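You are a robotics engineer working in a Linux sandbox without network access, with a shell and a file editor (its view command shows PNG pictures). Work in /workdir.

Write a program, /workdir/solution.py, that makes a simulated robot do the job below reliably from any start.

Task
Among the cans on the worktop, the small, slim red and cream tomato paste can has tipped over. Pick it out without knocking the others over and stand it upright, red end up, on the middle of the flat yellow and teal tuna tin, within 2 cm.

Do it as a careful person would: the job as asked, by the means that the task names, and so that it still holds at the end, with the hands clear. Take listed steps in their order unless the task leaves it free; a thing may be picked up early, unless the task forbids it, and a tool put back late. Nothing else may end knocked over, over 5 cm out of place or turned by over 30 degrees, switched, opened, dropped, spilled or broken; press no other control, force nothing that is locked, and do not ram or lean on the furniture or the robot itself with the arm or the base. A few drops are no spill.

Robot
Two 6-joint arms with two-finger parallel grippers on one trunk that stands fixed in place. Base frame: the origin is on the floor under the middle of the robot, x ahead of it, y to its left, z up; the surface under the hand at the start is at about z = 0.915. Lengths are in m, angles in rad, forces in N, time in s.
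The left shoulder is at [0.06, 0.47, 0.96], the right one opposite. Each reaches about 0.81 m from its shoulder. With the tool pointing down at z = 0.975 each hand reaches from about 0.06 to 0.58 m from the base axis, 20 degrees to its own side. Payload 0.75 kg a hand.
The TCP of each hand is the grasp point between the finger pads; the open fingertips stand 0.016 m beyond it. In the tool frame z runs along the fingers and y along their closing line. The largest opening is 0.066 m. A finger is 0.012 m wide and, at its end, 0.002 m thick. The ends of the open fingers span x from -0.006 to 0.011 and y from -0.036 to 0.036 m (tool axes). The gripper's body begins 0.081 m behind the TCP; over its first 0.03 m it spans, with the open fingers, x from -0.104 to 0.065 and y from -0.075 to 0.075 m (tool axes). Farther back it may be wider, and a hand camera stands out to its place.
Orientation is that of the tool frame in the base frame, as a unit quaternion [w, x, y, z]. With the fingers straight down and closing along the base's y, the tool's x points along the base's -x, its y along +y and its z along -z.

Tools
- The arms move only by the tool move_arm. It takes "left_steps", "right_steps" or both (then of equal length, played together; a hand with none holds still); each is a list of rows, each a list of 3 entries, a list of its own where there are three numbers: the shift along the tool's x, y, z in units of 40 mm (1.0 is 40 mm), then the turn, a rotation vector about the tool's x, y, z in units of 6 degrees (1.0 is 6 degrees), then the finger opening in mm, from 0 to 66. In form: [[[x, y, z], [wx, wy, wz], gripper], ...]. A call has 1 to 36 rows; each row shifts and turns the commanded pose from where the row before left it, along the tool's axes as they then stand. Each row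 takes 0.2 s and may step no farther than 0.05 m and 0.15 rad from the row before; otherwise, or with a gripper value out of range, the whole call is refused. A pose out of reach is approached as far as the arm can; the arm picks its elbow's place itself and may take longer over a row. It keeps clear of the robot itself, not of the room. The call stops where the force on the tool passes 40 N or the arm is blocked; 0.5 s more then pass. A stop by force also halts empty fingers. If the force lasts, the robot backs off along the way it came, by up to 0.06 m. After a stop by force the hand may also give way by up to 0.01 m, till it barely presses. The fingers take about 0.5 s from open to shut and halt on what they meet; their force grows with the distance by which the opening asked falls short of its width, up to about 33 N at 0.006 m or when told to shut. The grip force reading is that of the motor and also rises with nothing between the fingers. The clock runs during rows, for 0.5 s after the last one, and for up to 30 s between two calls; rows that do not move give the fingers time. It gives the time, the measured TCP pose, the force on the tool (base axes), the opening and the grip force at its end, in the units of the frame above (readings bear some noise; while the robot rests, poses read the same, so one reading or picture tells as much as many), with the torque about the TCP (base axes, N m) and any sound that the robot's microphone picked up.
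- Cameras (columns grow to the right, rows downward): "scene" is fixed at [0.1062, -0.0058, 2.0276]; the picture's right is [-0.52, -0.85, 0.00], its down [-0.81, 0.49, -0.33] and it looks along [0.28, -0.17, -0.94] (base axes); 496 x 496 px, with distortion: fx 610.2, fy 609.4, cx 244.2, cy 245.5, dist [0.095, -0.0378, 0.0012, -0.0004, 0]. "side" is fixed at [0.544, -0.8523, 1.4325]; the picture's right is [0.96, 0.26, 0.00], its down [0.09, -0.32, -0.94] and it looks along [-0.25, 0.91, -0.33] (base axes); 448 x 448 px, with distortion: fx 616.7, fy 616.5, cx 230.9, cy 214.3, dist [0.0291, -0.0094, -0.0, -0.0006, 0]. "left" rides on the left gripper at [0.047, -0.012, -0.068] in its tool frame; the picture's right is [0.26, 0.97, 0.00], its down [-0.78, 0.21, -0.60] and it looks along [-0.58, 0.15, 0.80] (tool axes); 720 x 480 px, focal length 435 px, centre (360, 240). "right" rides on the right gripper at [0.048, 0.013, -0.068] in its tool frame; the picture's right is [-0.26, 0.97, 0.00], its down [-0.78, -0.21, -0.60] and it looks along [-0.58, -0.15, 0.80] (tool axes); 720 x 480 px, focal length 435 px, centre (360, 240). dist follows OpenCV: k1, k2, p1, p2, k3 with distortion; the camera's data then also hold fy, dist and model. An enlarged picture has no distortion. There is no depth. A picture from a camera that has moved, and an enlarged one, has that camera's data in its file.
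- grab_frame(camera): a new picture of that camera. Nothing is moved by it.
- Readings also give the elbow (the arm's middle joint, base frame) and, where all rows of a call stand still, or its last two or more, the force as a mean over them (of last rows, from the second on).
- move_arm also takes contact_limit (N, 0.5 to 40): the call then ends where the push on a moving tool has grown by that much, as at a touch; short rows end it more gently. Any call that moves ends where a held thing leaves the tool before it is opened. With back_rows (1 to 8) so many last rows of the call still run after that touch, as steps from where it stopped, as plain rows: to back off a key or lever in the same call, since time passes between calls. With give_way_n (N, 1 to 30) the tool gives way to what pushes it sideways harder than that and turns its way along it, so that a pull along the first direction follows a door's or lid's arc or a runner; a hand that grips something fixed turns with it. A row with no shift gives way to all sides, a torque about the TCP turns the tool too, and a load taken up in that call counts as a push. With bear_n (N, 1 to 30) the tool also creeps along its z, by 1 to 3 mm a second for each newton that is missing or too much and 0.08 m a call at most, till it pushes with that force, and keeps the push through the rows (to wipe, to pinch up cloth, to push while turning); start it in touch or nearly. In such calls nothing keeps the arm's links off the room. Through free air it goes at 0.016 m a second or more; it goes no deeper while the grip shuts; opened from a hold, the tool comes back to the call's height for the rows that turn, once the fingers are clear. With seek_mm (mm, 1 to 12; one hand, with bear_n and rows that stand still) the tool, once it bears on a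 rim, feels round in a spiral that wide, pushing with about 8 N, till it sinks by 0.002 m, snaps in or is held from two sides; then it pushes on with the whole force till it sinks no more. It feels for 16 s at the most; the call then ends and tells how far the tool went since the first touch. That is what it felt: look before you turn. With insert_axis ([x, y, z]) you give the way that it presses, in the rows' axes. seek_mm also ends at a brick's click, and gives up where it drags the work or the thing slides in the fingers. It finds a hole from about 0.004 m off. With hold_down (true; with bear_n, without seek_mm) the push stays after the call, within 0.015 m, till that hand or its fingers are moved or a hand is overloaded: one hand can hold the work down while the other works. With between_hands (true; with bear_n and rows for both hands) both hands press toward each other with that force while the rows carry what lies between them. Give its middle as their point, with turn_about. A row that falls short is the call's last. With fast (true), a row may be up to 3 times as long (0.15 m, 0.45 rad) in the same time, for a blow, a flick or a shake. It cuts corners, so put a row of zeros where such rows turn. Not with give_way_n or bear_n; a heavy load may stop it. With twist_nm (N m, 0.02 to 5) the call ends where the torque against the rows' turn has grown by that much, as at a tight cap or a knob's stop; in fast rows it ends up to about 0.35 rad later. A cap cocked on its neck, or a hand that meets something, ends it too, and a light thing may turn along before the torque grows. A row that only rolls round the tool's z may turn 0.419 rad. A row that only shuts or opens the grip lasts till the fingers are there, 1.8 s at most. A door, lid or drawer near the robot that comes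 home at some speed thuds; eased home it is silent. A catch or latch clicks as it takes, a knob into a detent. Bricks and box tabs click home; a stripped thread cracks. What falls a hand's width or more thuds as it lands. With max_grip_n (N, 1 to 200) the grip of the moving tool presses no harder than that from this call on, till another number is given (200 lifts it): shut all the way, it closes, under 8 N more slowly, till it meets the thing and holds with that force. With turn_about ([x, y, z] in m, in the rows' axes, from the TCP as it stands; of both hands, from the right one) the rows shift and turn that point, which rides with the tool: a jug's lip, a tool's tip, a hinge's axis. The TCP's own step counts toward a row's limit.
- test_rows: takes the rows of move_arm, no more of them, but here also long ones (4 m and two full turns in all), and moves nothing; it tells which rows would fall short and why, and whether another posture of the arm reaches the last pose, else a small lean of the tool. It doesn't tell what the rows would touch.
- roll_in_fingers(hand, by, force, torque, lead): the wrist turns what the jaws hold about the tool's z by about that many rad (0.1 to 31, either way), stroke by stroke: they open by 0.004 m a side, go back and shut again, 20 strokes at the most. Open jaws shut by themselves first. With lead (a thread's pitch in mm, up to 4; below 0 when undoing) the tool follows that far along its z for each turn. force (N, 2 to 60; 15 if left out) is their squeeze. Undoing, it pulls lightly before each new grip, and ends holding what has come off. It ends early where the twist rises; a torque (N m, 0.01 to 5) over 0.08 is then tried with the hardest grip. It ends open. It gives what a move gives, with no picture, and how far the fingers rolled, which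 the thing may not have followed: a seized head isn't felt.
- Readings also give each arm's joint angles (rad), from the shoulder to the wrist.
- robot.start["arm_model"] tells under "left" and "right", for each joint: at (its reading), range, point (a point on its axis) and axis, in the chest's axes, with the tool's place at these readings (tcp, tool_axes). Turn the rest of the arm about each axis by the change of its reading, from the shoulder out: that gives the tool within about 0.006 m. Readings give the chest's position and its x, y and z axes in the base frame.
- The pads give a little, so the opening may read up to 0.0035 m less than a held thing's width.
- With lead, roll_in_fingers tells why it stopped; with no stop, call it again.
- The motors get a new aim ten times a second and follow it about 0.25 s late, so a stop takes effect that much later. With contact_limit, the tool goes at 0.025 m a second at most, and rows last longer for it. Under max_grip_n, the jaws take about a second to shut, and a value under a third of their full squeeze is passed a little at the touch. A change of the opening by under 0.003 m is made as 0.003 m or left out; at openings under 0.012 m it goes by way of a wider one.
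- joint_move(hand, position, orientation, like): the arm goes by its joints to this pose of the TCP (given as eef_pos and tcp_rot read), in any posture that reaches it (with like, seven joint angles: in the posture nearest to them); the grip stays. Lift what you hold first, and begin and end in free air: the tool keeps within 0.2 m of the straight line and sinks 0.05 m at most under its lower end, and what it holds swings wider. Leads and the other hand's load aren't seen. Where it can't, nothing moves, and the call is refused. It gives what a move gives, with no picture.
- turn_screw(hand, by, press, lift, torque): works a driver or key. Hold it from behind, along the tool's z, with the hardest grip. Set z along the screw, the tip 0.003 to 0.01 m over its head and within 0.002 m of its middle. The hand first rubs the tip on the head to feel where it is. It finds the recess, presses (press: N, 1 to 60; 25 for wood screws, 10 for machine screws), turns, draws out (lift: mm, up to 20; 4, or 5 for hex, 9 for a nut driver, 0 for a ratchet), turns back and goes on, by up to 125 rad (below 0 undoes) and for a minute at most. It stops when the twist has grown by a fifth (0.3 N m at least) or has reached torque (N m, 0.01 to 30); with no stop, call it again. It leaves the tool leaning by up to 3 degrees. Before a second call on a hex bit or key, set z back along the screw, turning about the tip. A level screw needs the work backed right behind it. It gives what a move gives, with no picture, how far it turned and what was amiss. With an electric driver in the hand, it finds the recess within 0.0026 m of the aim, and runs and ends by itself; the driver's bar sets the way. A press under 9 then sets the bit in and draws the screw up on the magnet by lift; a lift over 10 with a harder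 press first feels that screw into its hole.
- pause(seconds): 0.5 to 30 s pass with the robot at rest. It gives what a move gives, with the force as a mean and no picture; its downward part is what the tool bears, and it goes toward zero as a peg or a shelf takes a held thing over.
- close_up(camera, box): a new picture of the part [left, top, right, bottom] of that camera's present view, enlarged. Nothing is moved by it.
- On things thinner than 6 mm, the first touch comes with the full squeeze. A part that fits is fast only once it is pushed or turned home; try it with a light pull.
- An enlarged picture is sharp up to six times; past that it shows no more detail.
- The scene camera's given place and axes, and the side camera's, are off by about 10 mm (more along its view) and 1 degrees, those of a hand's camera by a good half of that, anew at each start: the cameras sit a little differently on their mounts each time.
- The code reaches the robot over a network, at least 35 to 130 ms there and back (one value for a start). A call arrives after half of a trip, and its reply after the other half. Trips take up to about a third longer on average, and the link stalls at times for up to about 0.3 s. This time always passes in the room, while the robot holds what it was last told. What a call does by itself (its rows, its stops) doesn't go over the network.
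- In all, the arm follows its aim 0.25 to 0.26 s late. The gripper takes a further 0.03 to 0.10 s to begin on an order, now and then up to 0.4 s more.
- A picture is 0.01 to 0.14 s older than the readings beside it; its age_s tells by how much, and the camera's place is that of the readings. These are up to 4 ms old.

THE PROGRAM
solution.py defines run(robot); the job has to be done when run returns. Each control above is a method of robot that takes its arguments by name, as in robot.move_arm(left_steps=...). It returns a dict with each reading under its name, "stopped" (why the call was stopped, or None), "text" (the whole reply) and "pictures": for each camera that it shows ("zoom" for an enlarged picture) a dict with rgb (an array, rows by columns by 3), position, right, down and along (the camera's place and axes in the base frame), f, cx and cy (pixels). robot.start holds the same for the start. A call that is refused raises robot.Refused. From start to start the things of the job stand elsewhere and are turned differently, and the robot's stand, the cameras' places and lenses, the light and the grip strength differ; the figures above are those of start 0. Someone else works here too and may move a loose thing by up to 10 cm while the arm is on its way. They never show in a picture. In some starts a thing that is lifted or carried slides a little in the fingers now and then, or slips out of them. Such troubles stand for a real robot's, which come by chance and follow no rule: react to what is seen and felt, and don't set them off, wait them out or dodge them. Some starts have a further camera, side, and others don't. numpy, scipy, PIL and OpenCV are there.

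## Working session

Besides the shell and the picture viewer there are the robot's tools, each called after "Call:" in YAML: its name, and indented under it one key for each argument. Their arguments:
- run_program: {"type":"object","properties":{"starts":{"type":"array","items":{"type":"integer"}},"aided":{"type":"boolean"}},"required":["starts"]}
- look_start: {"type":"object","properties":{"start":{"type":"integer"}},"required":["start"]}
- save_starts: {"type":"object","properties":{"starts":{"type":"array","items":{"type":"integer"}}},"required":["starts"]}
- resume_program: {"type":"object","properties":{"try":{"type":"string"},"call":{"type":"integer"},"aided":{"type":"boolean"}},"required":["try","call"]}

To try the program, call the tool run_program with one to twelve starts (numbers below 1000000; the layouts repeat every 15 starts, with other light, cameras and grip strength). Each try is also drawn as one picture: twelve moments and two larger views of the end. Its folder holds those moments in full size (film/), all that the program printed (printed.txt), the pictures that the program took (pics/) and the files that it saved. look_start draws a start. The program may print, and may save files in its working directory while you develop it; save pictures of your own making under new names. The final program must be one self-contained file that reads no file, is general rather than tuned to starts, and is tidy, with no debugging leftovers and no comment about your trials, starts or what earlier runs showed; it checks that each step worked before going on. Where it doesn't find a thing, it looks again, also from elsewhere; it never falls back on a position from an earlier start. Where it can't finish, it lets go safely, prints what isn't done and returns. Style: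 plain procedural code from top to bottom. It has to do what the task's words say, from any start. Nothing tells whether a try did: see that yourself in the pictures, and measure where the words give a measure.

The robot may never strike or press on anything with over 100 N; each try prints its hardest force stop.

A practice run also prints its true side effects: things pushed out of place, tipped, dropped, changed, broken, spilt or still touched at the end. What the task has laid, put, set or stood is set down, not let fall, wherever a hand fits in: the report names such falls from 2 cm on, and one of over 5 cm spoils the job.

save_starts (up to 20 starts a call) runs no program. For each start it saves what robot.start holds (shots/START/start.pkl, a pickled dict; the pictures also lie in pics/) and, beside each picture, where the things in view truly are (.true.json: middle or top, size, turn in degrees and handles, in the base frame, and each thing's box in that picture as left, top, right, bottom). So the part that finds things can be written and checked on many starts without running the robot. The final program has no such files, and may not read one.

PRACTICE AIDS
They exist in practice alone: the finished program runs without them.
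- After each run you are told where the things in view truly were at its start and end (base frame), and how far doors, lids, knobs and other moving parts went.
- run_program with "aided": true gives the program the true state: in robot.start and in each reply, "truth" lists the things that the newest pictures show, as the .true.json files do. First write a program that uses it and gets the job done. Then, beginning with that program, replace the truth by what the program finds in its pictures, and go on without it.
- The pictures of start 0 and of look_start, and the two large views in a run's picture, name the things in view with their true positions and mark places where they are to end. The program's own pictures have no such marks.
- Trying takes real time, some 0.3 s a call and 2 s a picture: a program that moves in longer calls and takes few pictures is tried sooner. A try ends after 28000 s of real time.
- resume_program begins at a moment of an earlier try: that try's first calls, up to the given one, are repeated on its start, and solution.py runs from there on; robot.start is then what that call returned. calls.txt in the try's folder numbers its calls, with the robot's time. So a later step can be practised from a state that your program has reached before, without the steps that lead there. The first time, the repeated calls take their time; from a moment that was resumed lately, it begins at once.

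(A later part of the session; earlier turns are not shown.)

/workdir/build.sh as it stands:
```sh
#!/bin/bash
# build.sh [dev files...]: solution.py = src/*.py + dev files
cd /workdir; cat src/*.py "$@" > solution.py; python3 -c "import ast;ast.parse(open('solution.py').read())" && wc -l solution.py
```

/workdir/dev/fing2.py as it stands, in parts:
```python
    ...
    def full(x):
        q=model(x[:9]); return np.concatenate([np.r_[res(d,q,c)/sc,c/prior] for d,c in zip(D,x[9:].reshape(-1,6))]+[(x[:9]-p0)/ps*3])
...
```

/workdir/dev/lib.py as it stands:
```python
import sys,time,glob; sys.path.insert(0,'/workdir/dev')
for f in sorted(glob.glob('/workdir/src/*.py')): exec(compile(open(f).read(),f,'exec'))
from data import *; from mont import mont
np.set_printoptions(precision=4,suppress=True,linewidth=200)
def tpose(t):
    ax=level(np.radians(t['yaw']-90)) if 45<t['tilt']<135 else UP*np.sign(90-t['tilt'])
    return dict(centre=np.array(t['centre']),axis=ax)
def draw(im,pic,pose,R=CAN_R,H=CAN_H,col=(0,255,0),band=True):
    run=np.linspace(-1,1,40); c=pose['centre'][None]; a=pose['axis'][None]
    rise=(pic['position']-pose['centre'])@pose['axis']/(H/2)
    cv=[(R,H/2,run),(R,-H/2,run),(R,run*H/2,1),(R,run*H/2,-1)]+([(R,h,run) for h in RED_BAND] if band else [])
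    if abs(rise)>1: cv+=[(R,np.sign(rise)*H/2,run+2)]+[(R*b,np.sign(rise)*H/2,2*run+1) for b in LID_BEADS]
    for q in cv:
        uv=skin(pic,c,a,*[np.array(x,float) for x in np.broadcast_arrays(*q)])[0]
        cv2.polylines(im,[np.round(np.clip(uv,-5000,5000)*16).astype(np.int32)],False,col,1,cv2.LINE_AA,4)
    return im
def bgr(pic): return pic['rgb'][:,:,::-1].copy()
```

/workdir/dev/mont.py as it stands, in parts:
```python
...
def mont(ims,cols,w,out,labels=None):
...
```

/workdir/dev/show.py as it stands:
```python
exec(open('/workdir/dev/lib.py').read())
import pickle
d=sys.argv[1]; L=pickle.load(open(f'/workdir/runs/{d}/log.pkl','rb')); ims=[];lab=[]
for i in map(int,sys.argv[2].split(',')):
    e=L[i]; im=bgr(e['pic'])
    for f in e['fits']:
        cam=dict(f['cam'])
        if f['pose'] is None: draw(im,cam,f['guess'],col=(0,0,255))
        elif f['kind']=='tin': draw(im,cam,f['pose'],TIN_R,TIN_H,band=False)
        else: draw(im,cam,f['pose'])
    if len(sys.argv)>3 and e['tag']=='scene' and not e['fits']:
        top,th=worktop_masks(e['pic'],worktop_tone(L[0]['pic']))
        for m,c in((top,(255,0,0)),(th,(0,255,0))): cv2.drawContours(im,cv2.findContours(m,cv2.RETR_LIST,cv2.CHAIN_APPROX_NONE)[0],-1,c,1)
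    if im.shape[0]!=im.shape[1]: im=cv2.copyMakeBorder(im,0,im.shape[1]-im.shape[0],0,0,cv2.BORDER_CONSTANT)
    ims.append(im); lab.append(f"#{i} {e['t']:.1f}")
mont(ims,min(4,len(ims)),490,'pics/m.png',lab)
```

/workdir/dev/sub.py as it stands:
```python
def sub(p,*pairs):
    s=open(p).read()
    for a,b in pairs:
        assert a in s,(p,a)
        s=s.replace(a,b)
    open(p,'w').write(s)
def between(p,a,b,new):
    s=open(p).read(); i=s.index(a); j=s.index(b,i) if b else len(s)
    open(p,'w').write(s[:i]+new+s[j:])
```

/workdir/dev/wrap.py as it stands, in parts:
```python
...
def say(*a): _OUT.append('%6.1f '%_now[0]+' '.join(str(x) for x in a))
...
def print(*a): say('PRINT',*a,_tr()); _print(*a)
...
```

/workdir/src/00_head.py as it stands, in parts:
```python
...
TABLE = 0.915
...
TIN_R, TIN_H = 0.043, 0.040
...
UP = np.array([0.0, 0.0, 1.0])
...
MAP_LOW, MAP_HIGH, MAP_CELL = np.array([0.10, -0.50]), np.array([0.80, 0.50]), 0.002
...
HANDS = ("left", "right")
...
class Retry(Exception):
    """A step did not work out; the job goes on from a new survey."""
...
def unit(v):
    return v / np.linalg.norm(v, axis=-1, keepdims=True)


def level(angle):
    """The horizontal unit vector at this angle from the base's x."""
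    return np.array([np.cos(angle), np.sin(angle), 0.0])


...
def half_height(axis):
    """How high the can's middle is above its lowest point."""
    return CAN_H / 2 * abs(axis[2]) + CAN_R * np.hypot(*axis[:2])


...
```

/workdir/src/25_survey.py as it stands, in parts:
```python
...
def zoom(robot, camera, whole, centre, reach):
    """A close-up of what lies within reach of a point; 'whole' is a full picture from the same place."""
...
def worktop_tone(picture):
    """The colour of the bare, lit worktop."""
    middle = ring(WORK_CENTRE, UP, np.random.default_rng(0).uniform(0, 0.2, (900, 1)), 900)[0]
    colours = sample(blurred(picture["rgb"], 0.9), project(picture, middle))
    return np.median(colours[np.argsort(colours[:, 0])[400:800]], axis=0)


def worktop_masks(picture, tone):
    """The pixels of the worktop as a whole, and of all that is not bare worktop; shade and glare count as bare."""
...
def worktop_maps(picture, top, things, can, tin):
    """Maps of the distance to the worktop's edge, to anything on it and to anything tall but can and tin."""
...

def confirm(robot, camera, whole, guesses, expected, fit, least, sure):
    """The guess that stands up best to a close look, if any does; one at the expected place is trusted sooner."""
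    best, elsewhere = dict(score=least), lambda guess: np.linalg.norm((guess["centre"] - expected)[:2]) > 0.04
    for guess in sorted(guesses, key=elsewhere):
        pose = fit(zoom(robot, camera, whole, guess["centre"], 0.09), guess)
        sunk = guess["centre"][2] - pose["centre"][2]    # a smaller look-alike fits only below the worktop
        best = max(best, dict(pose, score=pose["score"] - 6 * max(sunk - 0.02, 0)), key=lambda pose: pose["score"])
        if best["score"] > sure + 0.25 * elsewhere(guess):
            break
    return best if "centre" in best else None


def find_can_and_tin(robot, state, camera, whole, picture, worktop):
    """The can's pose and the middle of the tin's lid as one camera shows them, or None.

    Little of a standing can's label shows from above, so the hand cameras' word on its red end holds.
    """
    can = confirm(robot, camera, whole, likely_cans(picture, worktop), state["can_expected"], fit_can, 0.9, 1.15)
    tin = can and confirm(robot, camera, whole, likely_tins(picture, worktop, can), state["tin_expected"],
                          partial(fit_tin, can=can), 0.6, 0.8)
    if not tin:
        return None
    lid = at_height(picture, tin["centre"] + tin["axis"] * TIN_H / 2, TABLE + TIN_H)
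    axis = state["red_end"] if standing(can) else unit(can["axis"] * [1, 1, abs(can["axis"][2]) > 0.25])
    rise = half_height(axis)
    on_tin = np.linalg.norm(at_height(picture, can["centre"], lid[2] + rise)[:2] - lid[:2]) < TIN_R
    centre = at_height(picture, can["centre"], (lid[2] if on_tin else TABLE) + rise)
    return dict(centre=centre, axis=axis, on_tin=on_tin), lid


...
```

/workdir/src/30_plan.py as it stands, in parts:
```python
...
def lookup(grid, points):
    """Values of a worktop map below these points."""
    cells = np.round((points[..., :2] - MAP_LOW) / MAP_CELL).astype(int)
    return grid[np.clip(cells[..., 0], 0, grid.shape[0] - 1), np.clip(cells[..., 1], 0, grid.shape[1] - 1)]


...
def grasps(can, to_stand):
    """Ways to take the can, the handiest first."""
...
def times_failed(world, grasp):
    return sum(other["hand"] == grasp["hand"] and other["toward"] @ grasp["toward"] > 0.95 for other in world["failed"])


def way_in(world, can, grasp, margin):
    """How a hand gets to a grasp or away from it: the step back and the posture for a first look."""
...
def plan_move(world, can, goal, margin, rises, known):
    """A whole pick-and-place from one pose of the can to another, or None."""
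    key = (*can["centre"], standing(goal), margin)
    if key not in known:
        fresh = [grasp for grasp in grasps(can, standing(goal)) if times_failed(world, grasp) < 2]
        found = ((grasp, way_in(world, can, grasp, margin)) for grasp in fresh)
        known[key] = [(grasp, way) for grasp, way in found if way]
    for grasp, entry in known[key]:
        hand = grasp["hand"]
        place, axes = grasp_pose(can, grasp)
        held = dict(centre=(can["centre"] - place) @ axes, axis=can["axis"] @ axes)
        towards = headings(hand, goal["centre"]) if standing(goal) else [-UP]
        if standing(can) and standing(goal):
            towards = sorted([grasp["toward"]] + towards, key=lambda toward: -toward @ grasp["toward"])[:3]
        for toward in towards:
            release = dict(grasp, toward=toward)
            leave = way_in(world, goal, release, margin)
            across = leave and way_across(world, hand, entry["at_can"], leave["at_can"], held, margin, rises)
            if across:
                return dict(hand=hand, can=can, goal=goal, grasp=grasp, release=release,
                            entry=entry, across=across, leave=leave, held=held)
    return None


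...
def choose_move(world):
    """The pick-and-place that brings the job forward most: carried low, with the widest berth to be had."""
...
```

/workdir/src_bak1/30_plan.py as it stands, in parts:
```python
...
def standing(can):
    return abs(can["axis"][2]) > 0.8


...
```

View /workdir/pics/m.png

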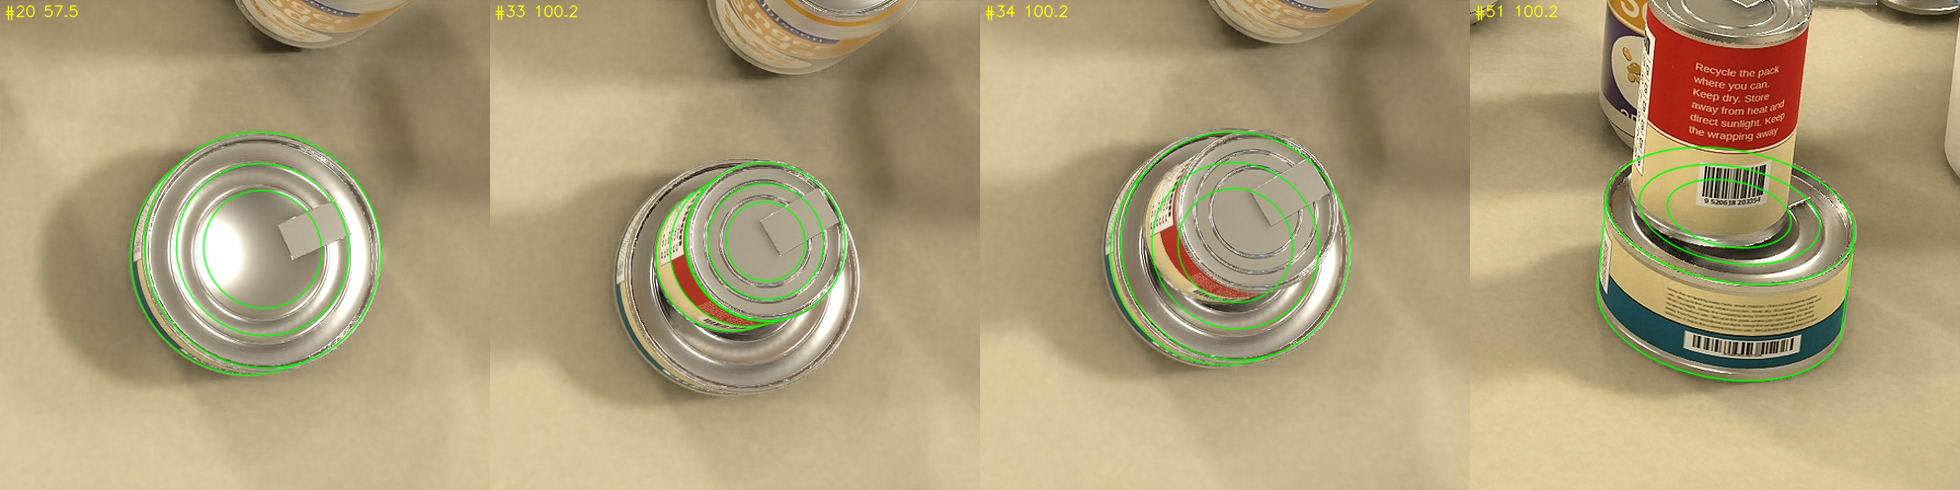

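```bash
cd /workdir && python3 - <<'EOF'
exec(open('dev/sub.py').read())
between('src/25_survey.py','def confirm(','def find_can_and_tin(','''def confirm(robot, camera, whole, guesses, expected, fit, least, sure):
    """The guess that stands up best to a close look, if any does; one at the expected place is trusted sooner."""
    best = dict(score=least)
    trusts = [0.15 * (np.linalg.norm((guess["centre"] - expected)[:2]) < 0.04) for guess in guesses]
    for trust, guess in sorted(zip(trusts, guesses), key=lambda pair: -pair[0]):
        pose = fit(zoom(robot, camera, whole, guess["centre"], 0.09), guess)
        sunk = guess["centre"][2] - pose["centre"][2]    # a smaller look-alike fits only below the worktop
        pose["score"] += trust - 6 * max(sunk - 0.02, 0)
        best = max(best, pose, key=lambda pose: pose["score"])
        if best["score"] > sure:
            break
    return best if "centre" in best else None


''')
sub('src/25_survey.py',('fit_can, 0.9, 1.15)','fit_can, 0.9, 1.3)'),('can=can), 0.6, 0.8)','can=can), 0.6, 0.95)'))
sub('src/30_plan.py',('times_failed(world, grasp) < 2','times_failed(world, grasp) < 3'))
EOF
cat > dev/shift_tin.py <<'EOF'


# ======== dev: pretend the tin was elsewhere
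_sv0=survey; _n=[0]; _rs=np.random.default_rng(); _cnm=check_nothing_moved; _ctb=check_tin_below; _fake=[None]
def survey(robot,state):
    w=_sv0(robot,state); _fake[0]=None
    if standing(w['can']) and _n[0]<5:
        for _ in range(300):
            d=level(_rs.uniform(0,7))*[0.022,0.03,0.045,0.06,0.09][_n[0]]; t=w['tin']+d
            if lookup(w['to_things'],t)>0.06 and lookup(w['to_edge'],t)>0.05 and np.linalg.norm((t-w['can']['centre'])[:2])>0.11:
                w['tin']=t; _fake[0]=d; break
        _n[0]+=1
    return w
def check_nothing_moved(robot,world):
    try: _cnm(robot,world); r='no'
    except Retry:
        r='YES'
        if _fake[0] is None: raise
    if _fake[0] is not None: say('PRINT vacated',r)
def check_tin_below(robot,world,can):
    try: _ctb(robot,world,can); r='no'
    except Retry:
        r='YES'
        if _fake[0] is None: raise
    _LOG[-1]['below']=dict(tin=world['tin'],can=can,fake=_fake[0],to_tall=world['to_tall'].astype(np.float16))
    if _fake[0] is not None:
        say('PRINT below',r,_fake[0].round(3),len(_LOG)-1); raise Retry('fake')
EOF
./build.sh dev/wrap.py dev/shift_tin.py
```

```text
1141 solution.py
```

Call:
run_program:
  starts: [12,21,25]
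  aided: true

```text
start 12: the program ran to its end; ended at 423 s after 372 calls; force stops 0; side effects: none; picture: runs/016_start12/film.png
truly, at the start (base frame, m): tomato paste can middle [0.48, 0.106, 0.942], turned -90.0 degrees; tuna can middle [0.436, -0.161, 0.935], turned -139.0 degrees; buckle middle [0.425, 0.555, 0.92], turned -60.0 degrees; cherry fizz can middle [0.43, 0.25, 0.976], turned -90.0 degrees; brass key middle [0.392, 0.654, 0.916], turned to -0.0 degrees (shut -70.0, open 70.0); steel key middle [0.428, 0.632, 0.916], turned to -0.0 degrees (shut -70.0, open 70.0); house keys middle [0.42, 0.66, 0.916], turned -100.0 degrees; phone middle [0.55, 0.42, 0.92], turned -12.0 degrees; mild coffee pod middle [0.588, -0.464, 0.939], turned -102.0 degrees; decaf coffee pod middle [0.586, -0.52, 0.939], turned -96.0 degrees; dark coffee pod middle [0.589, -0.408, 0.939], turned -73.0 degrees; gum pack flap middle [0.411, 0.747, 0.939], turned to -0.0 degrees (shut 0.0, open 150.0); coffee pod tray middle [0.59, -0.47, 0.926], turned -90.0 degrees; gum pack middle [0.411, 0.765, 0.932], turned -98.0 degrees; iced tea can middle [0.59, 0.24, 0.976], turned -90.0 degrees; blue mug middle [0.589, -0.663, 0.961], turned 110.0 degrees
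truly, at the end (base frame, m): tomato paste can middle [0.439, -0.156, 0.997], turned 68.0 degrees; tuna can middle [0.436, -0.161, 0.935], turned -139.0 degrees; buckle middle [0.425, 0.555, 0.92], turned -60.0 degrees; brass key middle [0.392, 0.654, 0.916], turned to -0.0 degrees (shut -70.0, open 70.0); cherry fizz can middle [0.43, 0.25, 0.976], turned -90.0 degrees; steel key middle [0.428, 0.632, 0.916], turned to -0.0 degrees (shut -70.0, open 70.0); phone middle [0.55, 0.42, 0.92], turned -12.0 degrees; mild coffee pod middle [0.588, -0.464, 0.939], turned -102.0 degrees; decaf coffee pod middle [0.586, -0.52, 0.939], turned -96.0 degrees; dark coffee pod middle [0.589, -0.408, 0.939], turned -73.0 degrees; coffee pod tray middle [0.59, -0.47, 0.926], turned -90.0 degrees; gum pack middle [0.411, 0.765, 0.932], turned -98.0 degrees; blue mug middle [0.589, -0.663, 0.961], turned 110.0 degrees; iced tea can middle [0.59, 0.24, 0.976], turned -90.0 degrees; white mug middle [0.601, -0.286, 0.961], turned -120.0 degrees; coffee maker lid middle [0.729, -0.39, 1.141], turned to -0.0 degrees (shut 0.0, open 85.0)
truly, parts that move: brass key turns from -70 (shut) to 70 (open) degrees: -0 at the start, -0 to -0 on the way, -0 at the end; steel key turns from -70 (shut) to 70 (open) degrees: -0 at the start, -0 to -0 on the way, -0 at the end; gum pack flap turns from 0 (shut) to 150 (open) degrees: -0 at the start, -0 to -0 on the way, -0 at the end; coffee maker lid turns from 0 (shut) to 85 (open) degrees: -0 at the start, -0 to -0 on the way, -0 at the end; coffee maker brew button slides from 0 (shut) to 2 (open) mm: -0 at the start, -0 to -0 on the way, -0 at the end
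Starting over: fake.
Starting over: fake.
Starting over: fake.
Starting over: fake.
Starting over: fake.
Done: the can stands on the tin, red end up, 6 mm off its middle.

start 21: the program ran to its end; ended at 342 s after 276 calls; force stops 0; side effects: none; picture: runs/016_start21/film.png
truly, at the start (base frame, m): tomato paste can middle [0.43, 0.106, 0.942], turned -90.0 degrees; tuna can middle [0.344, -0.163, 0.935], turned -119.0 degrees; buckle middle [0.375, 0.555, 0.92], turned -60.0 degrees; cherry fizz can middle [0.38, 0.25, 0.976], turned -90.0 degrees; steel key middle [0.378, 0.632, 0.916], turned to -0.0 degrees (shut -70.0, open 70.0); brass key middle [0.342, 0.654, 0.916], turned to -0.0 degrees (shut -70.0, open 70.0); phone middle [0.5, 0.42, 0.92], turned -12.0 degrees; house keys middle [0.37, 0.66, 0.916], turned -100.0 degrees; mild coffee pod middle [0.538, -0.464, 0.939], turned -102.0 degrees; decaf coffee pod middle [0.536, -0.52, 0.939], turned -96.0 degrees; dark coffee pod middle [0.539, -0.408, 0.939], turned -73.0 degrees; coffee pod tray middle [0.54, -0.47, 0.926], turned -90.0 degrees; gum pack flap middle [0.361, 0.747, 0.939], turned to -0.0 degrees (shut 0.0, open 150.0); blue mug middle [0.539, -0.663, 0.961], turned 110.0 degrees; iced tea can middle [0.54, 0.24, 0.976], turned -90.0 degrees; white mug middle [0.551, -0.286, 0.961], turned -120.0 degrees
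truly, at the end (base frame, m): tomato paste can middle [0.352, -0.162, 0.997], turned 60.0 degrees; tuna can middle [0.344, -0.163, 0.935], turned -119.0 degrees; buckle middle [0.375, 0.555, 0.92], turned -60.0 degrees; cherry fizz can middle [0.38, 0.25, 0.976], turned -90.0 degrees; steel key middle [0.378, 0.632, 0.916], turned to -0.0 degrees (shut -70.0, open 70.0); brass key middle [0.342, 0.654, 0.916], turned to -0.0 degrees (shut -70.0, open 70.0); phone middle [0.5, 0.42, 0.92], turned -12.0 degrees; mild coffee pod middle [0.538, -0.464, 0.939], turned -102.0 degrees; decaf coffee pod middle [0.536, -0.52, 0.939], turned -96.0 degrees; dark coffee pod middle [0.539, -0.408, 0.939], turned -73.0 degrees; coffee pod tray middle [0.54, -0.47, 0.926], turned -90.0 degrees; gum pack flap middle [0.361, 0.747, 0.939], turned to -0.0 degrees (shut 0.0, open 150.0); blue mug middle [0.539, -0.663, 0.961], turned 110.0 degrees; white mug middle [0.551, -0.286, 0.961], turned -120.0 degrees; iced tea can middle [0.54, 0.24, 0.976], turned -90.0 degrees; gum pack middle [0.361, 0.765, 0.932], turned -98.0 degrees
truly, parts that move: steel key turns from -70 (shut) to 70 (open) degrees: -0 at the start, -0 to -0 on the way, -0 at the end; brass key turns from -70 (shut) to 70 (open) degrees: -0 at the start, -0 to -0 on the way, -0 at the end; gum pack flap turns from 0 (shut) to 150 (open) degrees: -0 at the start, -0 to -0 on the way, -0 at the end; coffee maker lid turns from 0 (shut) to 85 (open) degrees: -0 at the start, -0 to -0 on the way, -0 at the end
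Starting over: the can is not where it was.
Starting over: fake.
Starting over: fake.
Starting over: fake.
Starting over: fake.
Done: the can stands on the tin, red end up, 8 mm off its middle.

start 25: the program ran to its end; ended at 430 s after 381 calls; force stops 0; side effects: none; picture: runs/016_start25/film.png
truly, at the start (base frame, m): tomato paste can middle [0.48, 0.056, 0.942], turned -90.0 degrees; tuna can middle [0.428, -0.203, 0.935], turned -82.0 degrees; buckle middle [0.425, 0.505, 0.92], turned -60.0 degrees; brass key middle [0.392, 0.604, 0.916], turned to -0.0 degrees (shut -70.0, open 70.0); steel key middle [0.428, 0.582, 0.916], turned to -0.0 degrees (shut -70.0, open 70.0); house keys middle [0.42, 0.61, 0.916], turned -100.0 degrees; gum pack flap middle [0.411, 0.697, 0.939], turned to -0.0 degrees (shut 0.0, open 150.0); cherry fizz can middle [0.43, 0.2, 0.976], turned -90.0 degrees; gum pack middle [0.411, 0.715, 0.932], turned -98.0 degrees; phone middle [0.55, 0.37, 0.92], turned -12.0 degrees; dark coffee pod middle [0.589, -0.458, 0.939], turned -73.0 degrees; coffee maker brew button middle [0.659, -0.484, 1.111], slid to -0.0 (shut 0.0, open 0.002); mild coffee pod middle [0.588, -0.514, 0.939], turned -102.0 degrees; decaf coffee pod middle [0.586, -0.57, 0.939], turned -96.0 degrees; coffee pod tray middle [0.59, -0.52, 0.926], turned -90.0 degrees; white mug middle [0.601, -0.336, 0.961], turned -120.0 degrees
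truly, at the end (base frame, m): tomato paste can middle [0.427, -0.2, 0.997], turned 61.0 degrees; tuna can middle [0.428, -0.203, 0.935], turned -82.0 degrees; buckle middle [0.425, 0.505, 0.92], turned -60.0 degrees; brass key middle [0.392, 0.604, 0.916], turned to -0.0 degrees (shut -70.0, open 70.0); steel key middle [0.428, 0.582, 0.916], turned to -0.0 degrees (shut -70.0, open 70.0); gum pack flap middle [0.411, 0.697, 0.939], turned to -0.0 degrees (shut 0.0, open 150.0); cherry fizz can middle [0.43, 0.2, 0.976], turned -90.0 degrees; phone middle [0.55, 0.37, 0.92], turned -12.0 degrees; gum pack middle [0.411, 0.715, 0.932], turned -98.0 degrees; coffee maker brew button middle [0.659, -0.484, 1.111], slid to -0.0 (shut 0.0, open 0.002); dark coffee pod middle [0.589, -0.458, 0.939], turned -73.0 degrees; mild coffee pod middle [0.588, -0.514, 0.939], turned -102.0 degrees; decaf coffee pod middle [0.586, -0.57, 0.939], turned -96.0 degrees; coffee pod tray middle [0.59, -0.52, 0.926], turned -90.0 degrees; white mug middle [0.601, -0.336, 0.961], turned -120.0 degrees; memory stick middle [0.507, 0.72, 0.919], turned -125.0 degrees
truly, parts that move: brass key turns from -70 (shut) to 70 (open) degrees: -0 at the start, -0 to -0 on the way, -0 at the end; steel key turns from -70 (shut) to 70 (open) degrees: -0 at the start, -0 to -0 on the way, -0 at the end; gum pack flap turns from 0 (shut) to 150 (open) degrees: -0 at the start, -0 to -0 on the way, -0 at the end; coffee maker brew button slides from 0 (shut) to 2 (open) mm: -0 at the start, -0 to -0 on the way, -0 at the end; coffee maker lid turns from 0 (shut) to 85 (open) degrees: -0 at the start, -0 to -0 on the way, -0 at the end
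Starting over: fake.
Starting over: fake.
Starting over: fake.
Starting over: fake.
Starting over: fake.
Starting over: the can is not where it was.
Done: the can stands on the tin, red end up, 4 mm off its middle.
```

```bash
cd /workdir; grep -E "PRINT (below|vacated)" runs/016_start*/out.txt | sed 's/TRUE.*//; s/runs.016_//; s/.out.txt//' | awk '{printf "%s", $0; if ($0 ~ /below/) print ""}' | sed 's/start[0-9]*: *[0-9.]* PRINT//2g'; I=$(grep -E "PRINT below" runs/016_start12/out.txt | sed 's/ TRUE.*//' | awk '{print $NF}' | head -4 | paste -sd,); python3 dev/show.py 016_start12 $I; cp pics/m.png pics/m1.png;  I=$(grep -E "PRINT below" runs/016_start25/out.txt | sed 's/ TRUE.*//' | awk '{print $NF}' | head -4| paste -sd,); python3 dev/show.py 016_start25 $I; python3 -c "
import cv2,numpy as np
cv2.imwrite('pics/m.png',np.vstack([cv2.imread('pics/m1.png'),cv2.imread('pics/m.png')]))"
```

```text
start12:  67.3 PRINT vacated no vacated no below YES [-0.016 -0.015  0.   ] 36
start12: 133.9 PRINT vacated YES vacated YES below YES [-0.019 -0.023  0.   ] 61
start12: 196.1 PRINT vacated YES vacated YES below YES [-0.022 -0.039  0.   ] 86
start12: 255.9 PRINT vacated YES vacated YES below YES [-0.041  0.044  0.   ] 111
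start12: 314.9 PRINT vacated YES vacated YES below YES [-0.072  0.054  0.   ] 136
start21:  60.1 PRINT vacated no vacated no vacated no below no [0.009 0.029 0.   ] 39
start21: 132.7 PRINT vacated YES vacated YES below YES [-0.028 -0.035  0.   ] 56
start21: 189.0 PRINT vacated YES vacated YES below YES [-0.042  0.043  0.   ] 73
start21: 247.1 PRINT vacated no vacated YES below YES [-0.038 -0.082  0.   ] 90
start25:  66.4 PRINT vacated no vacated no below no [0.018 0.013 0.   ] 36
start25: 125.8 PRINT vacated no vacated no below YES [ 0.029 -0.009  0.   ] 61
start25: 186.3 PRINT vacated YES vacated YES below YES [-0.029  0.034  0.   ] 86
start25: 244.9 PRINT vacated YES vacated YES below YES [-0.05   0.033  0.   ] 111
start25: 306.7 PRINT vacated YES vacated YES below YES [ 0.046 -0.077  0.   ] 136
```

View /workdir/pics/m.png

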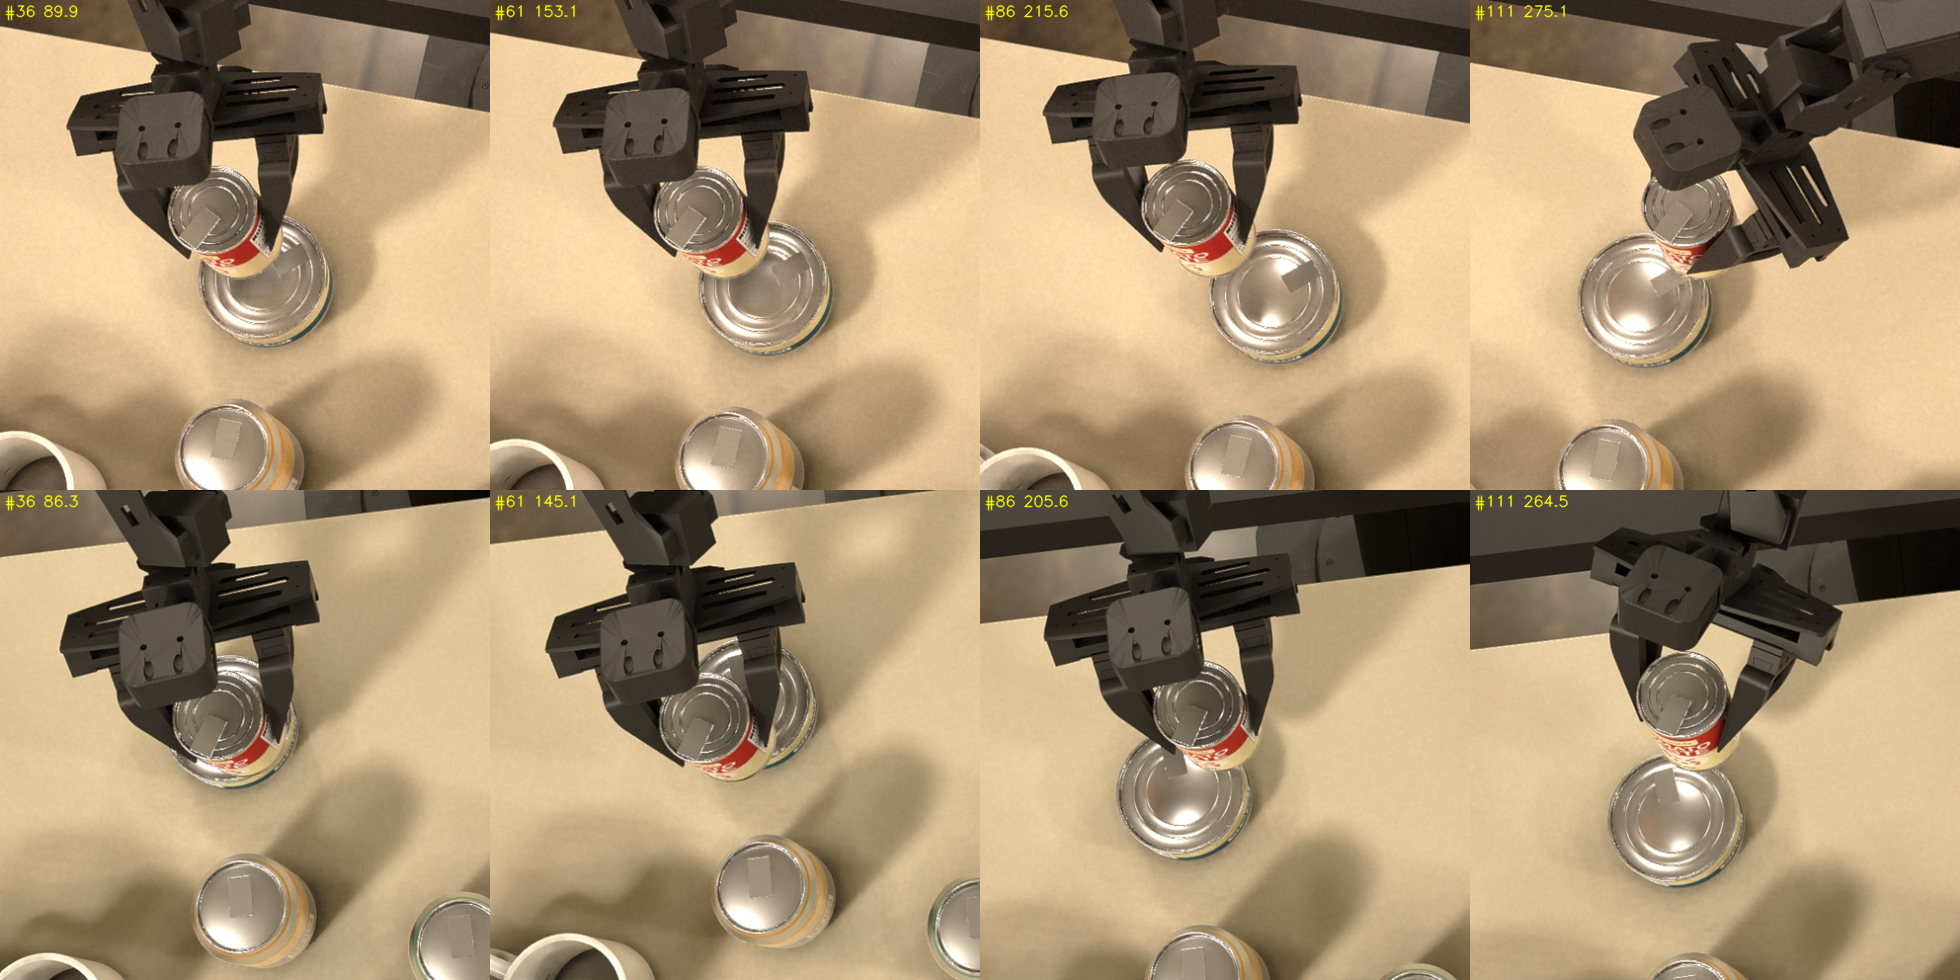

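```bash
cd /workdir && cat > dev/t_rand.py <<'EOF'
exec(open('/workdir/dev/lib.py').read())
import pickle,glob,collections
part=int(sys.argv[1]); N=int(sys.argv[2]); rs=np.random.default_rng(part)
D=sorted(glob.glob('/workdir/runs/01[25]_start*'))[part::2]
res=collections.Counter(); bad=[]
for d in D:
    L=pickle.load(open(d+'/log.pkl','rb')); w0=[e['world'] for e in L if 'world' in e][0]
    ov=L[0]['pic']; top,things=worktop_masks(ov,worktop_tone(ov))
    w0=dict(w0,**worktop_maps(ov,top,things,w0['can'],w0['tin']),failed=[])
    for k in range(N):
        while True:
            base=w0['can']['centre'] if k%2 else np.array([w0['can']['centre'][0]-0.05,w0['can']['centre'][1]-0.12,0])
            c=base*[1,1,0]+level(rs.uniform(0,7))*rs.uniform(0,0.12); st=rs.random()<0.4
            ax=UP if st else level(rs.uniform(0,7)); c[2]=TABLE+half_height(ax)
            pts=c+np.outer([-1,0,1],ax*[1,1,0])*0.02
            if lookup(w0['to_things'],pts).min()>0.03 and lookup(w0['to_edge'],c)>0.03 and np.linalg.norm((pts-w0['tin'])[:,:2],axis=1).min()>TIN_R+0.03: break
        w=dict(w0,can=dict(centre=c,axis=ax,on_tin=False)); t=time.process_time()
        try: m=choose_move(w); r='tin' if m['goal']['on_tin'] else 'stand' if standing(m['goal']) else 'lay'
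        except Retry: r='NONE'
        t=time.process_time()-t; res[('up' if st else 'lie',r)]+=1
        if r=='NONE' or t>8: print(d.split('/')[-1],r,'%.1fs'%t,c.round(3),'up' if st else int(np.degrees(np.arctan2(ax[1],ax[0]))),'tall %.3f'%lookup(w0['to_tall'],pts).min(),'tin %.3f'%(np.linalg.norm((pts-w0['tin'])[:,:2],axis=1).min()-TIN_R),flush=True)
print(res)
EOF
export OMP_NUM_THREADS=1; (timeout 560 python3 dev/t_rand.py 0 14 > /tmp/a.txt 2>&1 & timeout 560 python3 dev/t_rand.py 1 14 > /tmp/b.txt 2>&1; wait); cat /tmp/a.txt /tmp/b.txt
```

```text
012_start0 NONE 0.1s [ 0.428 -0.147  0.942] 135 tall 0.118 tin 0.031
012_start0 NONE 0.0s [0.491 0.016 0.942] -40 tall 0.041 tin 0.063
012_start0 NONE 0.1s [0.447 0.038 0.942] -19 tall 0.069 tin 0.092
012_start0 NONE 0.1s [0.51  0.001 0.958] up tall 0.039 tin 0.063
012_start0 NONE 0.1s [0.485 0.03  0.942] -6 tall 0.050 tin 0.088
012_start3 NONE 0.1s [0.431 0.058 0.942] -73 tall 0.048 tin 0.096
012_start3 NONE 0.1s [0.441 0.046 0.942] -105 tall 0.038 tin 0.086
012_start9 NONE 0.1s [0.499 0.061 0.958] up tall 0.047 tin 0.135
012_start9 NONE 0.0s [ 0.471 -0.016  0.942] -72 tall 0.049 tin 0.059
012_start9 NONE 0.1s [0.461 0.053 0.958] up tall 0.047 tin 0.106
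012_start9 NONE 0.1s [0.5   0.07  0.958] up tall 0.053 tin 0.142
015_start13 NONE 0.1s [0.435 0.093 0.942] 73 tall 0.044 tin 0.224
015_start13 NONE 0.1s [0.446 0.126 0.942] 57 tall 0.038 tin 0.259
015_start13 NONE 0.1s [0.501 0.017 0.958] up tall 0.030 tin 0.205
015_start4 NONE 0.1s [0.534 0.078 0.942] 127 tall 0.034 tin 0.145
015_start4 NONE 0.0s [0.529 0.05  0.942] -84 tall 0.044 tin 0.110
015_start7 NONE 0.1s [ 0.42  -0.133  0.942] 54 tall 0.068 tin 0.033
Counter({('up', 'tin'): 37, ('lie', 'stand'): 24, ('lie', 'lay'): 17, ('lie', 'NONE'): 12, ('up', 'NONE'): 5, ('up', 'stand'): 2, ('up', 'lay'): 1})
012_start2 NONE 0.1s [0.465 0.172 0.958] up tall 0.047 tin 0.327
012_start5 NONE 0.1s [0.417 0.088 0.942] 152 tall 0.046 tin 0.046
012_start5 NONE 0.1s [0.479 0.018 0.958] up tall 0.037 tin 0.101
012_start5 NONE 0.1s [0.444 0.081 0.942] 75 tall 0.034 tin 0.063
015_start10 NONE 0.0s [ 0.512 -0.098  0.942] 115 tall 0.050 tin 0.095
015_start12 NONE 1.4s [ 0.471 -0.076  0.942] 13 tall 0.062 tin 0.033
015_start12 NONE 0.1s [ 0.511 -0.063  0.942] -91 tall 0.041 tin 0.058
015_start14 NONE 0.1s [0.452 0.17  0.958] up tall 0.039 tin 0.345
015_start6 NONE 0.1s [0.439 0.164 0.958] up tall 0.040 tin 0.292
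015_start8 NONE 0.1s [ 0.468 -0.064  0.942] -75 tall 0.037 tin 0.083
015_start8 NONE 0.1s [ 0.4   -0.039  0.942] 145 tall 0.097 tin 0.036
015_start8 NONE 0.1s [0.47  0.13  0.958] up tall 0.051 tin 0.215
Counter({('up', 'tin'): 48, ('lie', 'lay'): 20, ('lie', 'stand'): 15, ('lie', 'NONE'): 7, ('up', 'NONE'): 5, ('up', 'stand'): 2, ('up', 'lay'): 1})
```

```bash
cd /workdir && cat > dev/mk_rand.py <<'EOF'
exec(open('/workdir/dev/lib.py').read())
import pickle,glob
rs=np.random.default_rng(5); W={}; C=[]
for d in sorted(glob.glob('/workdir/runs/01[25]_start*')):
    L=pickle.load(open(d+'/log.pkl','rb')); w0=[e['world'] for e in L if 'world' in e][0]
    ov=L[0]['pic']; top,things=worktop_masks(ov,worktop_tone(ov))
    w0=dict(w0,**worktop_maps(ov,top,things,w0['can'],w0['tin']),failed=[]); n=d.split('/')[-1]; W[n]=w0
    for k in range(40):
        while True:
            base=w0['can']['centre'] if k%2 else np.array([w0['can']['centre'][0]-0.05,w0['can']['centre'][1]-0.12,0])
            c=base*[1,1,0]+level(rs.uniform(0,7))*rs.uniform(0,0.12); st=rs.random()<0.5
            ax=UP if st else level(rs.uniform(0,7)); c[2]=TABLE+half_height(ax)
            pts=c+np.outer([-1,0,1],ax*[1,1,0])*0.02
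            if lookup(w0['to_things'],pts).min()>0.028 and lookup(w0['to_edge'],c)>0.03 and np.linalg.norm((pts-w0['tin'])[:,:2],axis=1).min()>TIN_R+0.028: break
        C.append((n,dict(centre=c,axis=ax,on_tin=False)))
pickle.dump((W,C),open('/tmp/rand.pkl','wb'))
EOF
python3 dev/mk_rand.py; cat > dev/t_cover.py <<'EOF'
exec(open('/workdir/dev/lib.py').read())
import pickle,collections
W,C=pickle.load(open('/tmp/rand.pkl','rb'))
def grasp_pose(can, grasp):
    end = grasp["end"] * can["axis"]
    toward = unit(grasp["toward"] - (grasp["toward"] @ end) * end)
    cos, sin = np.cos(grasp["lean"]), np.sin(grasp["lean"])
    x, z = -cos * end - sin * toward, cos * toward - sin * end
    return can["centre"] + grasp.get('along',0.008) * end + 0.003 * toward, np.column_stack([x, np.cross(z, x), z])
def G(can,kind):
    if kind=='base': return grasps(can,True)+grasps(can,False)
    out=[]
    for hand in HANDS:
        if standing(can):
            leans,al={'steep':((70,85),(0.022,)),'along':((45,30,55),(0.022,)),'roll':((45,55),(0.008,))}[kind]
            out+=[dict(hand=hand,toward=level(np.radians(a)),end=1,lean=np.radians(l),along=s) for l in leans for s in al for a in range(0,360,15)]
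        else:
            leans,al,rolls={'steep':((45,-45,60),(0.008,),(0,)),'along':((0,15,30,-15,-30),(0.024,-0.02),(0,)),'roll':((0,15,30,-15,-30),(0.008,),(20,-20,35,-35))}[kind]
            out+=[dict(hand=hand,toward=Rotation.from_rotvec(can["axis"]*r,degrees=True).apply(-UP),end=e,lean=np.radians(l),along=s) for l in leans for s in al for r in rolls for e in(1,-1)]
    return out
R=collections.Counter()
for n,can in C:
    w=dict(W[n],can=can); ok=lambda kind,m:any(way_in(w,can,g,m) for g in G(can,kind)); s='up' if standing(can) else 'lie'; R[s,'all']+=1
    if ok('base',0.007): continue
    R[s,'none']+=1
    for kind in('base','steep','along','roll'):
        for m in(0.007,0.003,0.0,-0.004):
            if ok(kind,m): R[s,kind,m]+=1
for k in sorted(R,key=str): print(k,R[k])
EOF
OMP_NUM_THREADS=1 python3 dev/t_cover.py
```

```text
('lie', 'all') 243
('lie', 'along', -0.004) 17
('lie', 'along', 0.0) 15
('lie', 'along', 0.003) 12
('lie', 'along', 0.007) 7
('lie', 'base', -0.004) 19
('lie', 'base', 0.0) 13
('lie', 'base', 0.003) 5
('lie', 'none') 51
('lie', 'steep', -0.004) 10
('lie', 'steep', 0.0) 6
('lie', 'steep', 0.003) 5
('lie', 'steep', 0.007) 3
('up', 'all') 317
('up', 'along', -0.004) 15
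('up', 'along', 0.0) 13
('up', 'along', 0.003) 7
('up', 'along', 0.007) 1
('up', 'base', -0.004) 16
('up', 'base', 0.0) 12
('up', 'base', 0.003) 9
('up', 'none') 25
('up', 'roll', -0.004) 13
('up', 'roll', 0.0) 8
('up', 'roll', 0.003) 6
('up', 'steep', -0.004) 14
('up', 'steep', 0.0) 13
('up', 'steep', 0.003) 10
('up', 'steep', 0.007) 8
```

```bash
cd /workdir && python3 - <<'EOF'
s=open('dev/t_cover.py').read()
s=s.replace("+ 0.003 * toward","+ grasp.get('depth',0.003) * toward")
i=s.index("def G("); 
s=s[:i]+'''def G(can,kind):
    if kind=='base': return grasps(can,True)+grasps(can,False)
    if kind=='all': return G(can,'base')+G(can,'a')+G(can,'b')+G(can,'c')
    out=[]
    for hand in HANDS:
        if standing(can):
            leans,al={'a':((70,85),(0.022,)),'b':((55,),(0.02,)),'c':((35,20),(0.008,))}[kind]
            out+=[dict(hand=hand,toward=level(np.radians(a)),end=1,lean=np.radians(l),along=s,depth=-0.004) for l in leans for s in al for a in range(0,360,15)]
        else:
            leans,al,rolls={'a':((0,20,-20),(0.008,),(0,15,-15,25,-25)),'b':((0,20,-20),(0.024,-0.02),(0,15,-15,25,-25)),'c':((40,55),(0.024,0.008),(0,15,-15,25,-25))}[kind]
            out+=[dict(hand=hand,toward=Rotation.from_rotvec(can["axis"]*r,degrees=True).apply(-UP),end=e,lean=np.radians(l),along=s,depth=-0.005) for l in leans for s in al for r in rolls for e in(1,-1)]
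    return out
R=collections.Counter(); ims=[]
for n,can in C:
    w=dict(W[n],can=can); ok=lambda kind,m:any(way_in(w,can,g,m) for g in G(can,kind)); s='up' if standing(can) else 'lie'; R[s,'all']+=1
    if ok('base',0.007): continue
    R[s,'none']+=1
    for kind in('a','b','c','all'):
        for m in(0.007,0.002,-0.003):
            if ok(kind,m): R[s,kind,m]+=1
    if not ok('all',0.002):
        im=np.full(w['to_tall'].shape+(3,),230,np.uint8); im[w['to_things']<0]=170; im[w['to_tall']<0]=80; px=lambda p:tuple(int(v) for v in ((p[:2]-MAP_LOW)/MAP_CELL)[::-1])
        cv2.circle(im,px(w['tin']),21,(150,150,0),-1)
        if standing(can): cv2.circle(im,px(can['centre']),13,(0,0,255),-1)
        else: b=np.cross(UP,can['axis']); cv2.fillConvexPoly(im,np.array([px(can['centre']+i*0.0425*can['axis']+j*0.027*b) for i,j in((1,1),(1,-1),(-1,-1),(-1,1))]),(0,0,255))
        c=px(can['centre']); ims.append(im[c[1]-80:c[1]+80,c[0]-80:c[0]+80][::-1,::-1].copy())
for k in sorted(R,key=str): print(k,R[k])
mont(ims,8,200,'pics/m.png',['']*len(ims))
'''
open('dev/t_cover.py','w').write(s)
EOF
OMP_NUM_THREADS=1 python3 dev/t_cover.py
```

```text
('lie', 'a', -0.003) 38
('lie', 'a', 0.002) 32
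('lie', 'a', 0.007) 24
('lie', 'all') 243
('lie', 'all', -0.003) 48
('lie', 'all', 0.002) 42
('lie', 'all', 0.007) 36
('lie', 'b', -0.003) 45
('lie', 'b', 0.002) 39
('lie', 'b', 0.007) 32
('lie', 'c', -0.003) 27
('lie', 'c', 0.002) 22
('lie', 'c', 0.007) 15
('lie', 'none') 51
('up', 'a', -0.003) 15
('up', 'a', 0.002) 13
('up', 'a', 0.007) 7
('up', 'all') 317
('up', 'all', -0.003) 20
('up', 'all', 0.002) 19
('up', 'all', 0.007) 11
('up', 'b', -0.003) 14
('up', 'b', 0.002) 11
('up', 'b', 0.007) 5
('up', 'c', -0.003) 16
('up', 'c', 0.002) 14
('up', 'c', 0.007) 7
('up', 'none') 25
```

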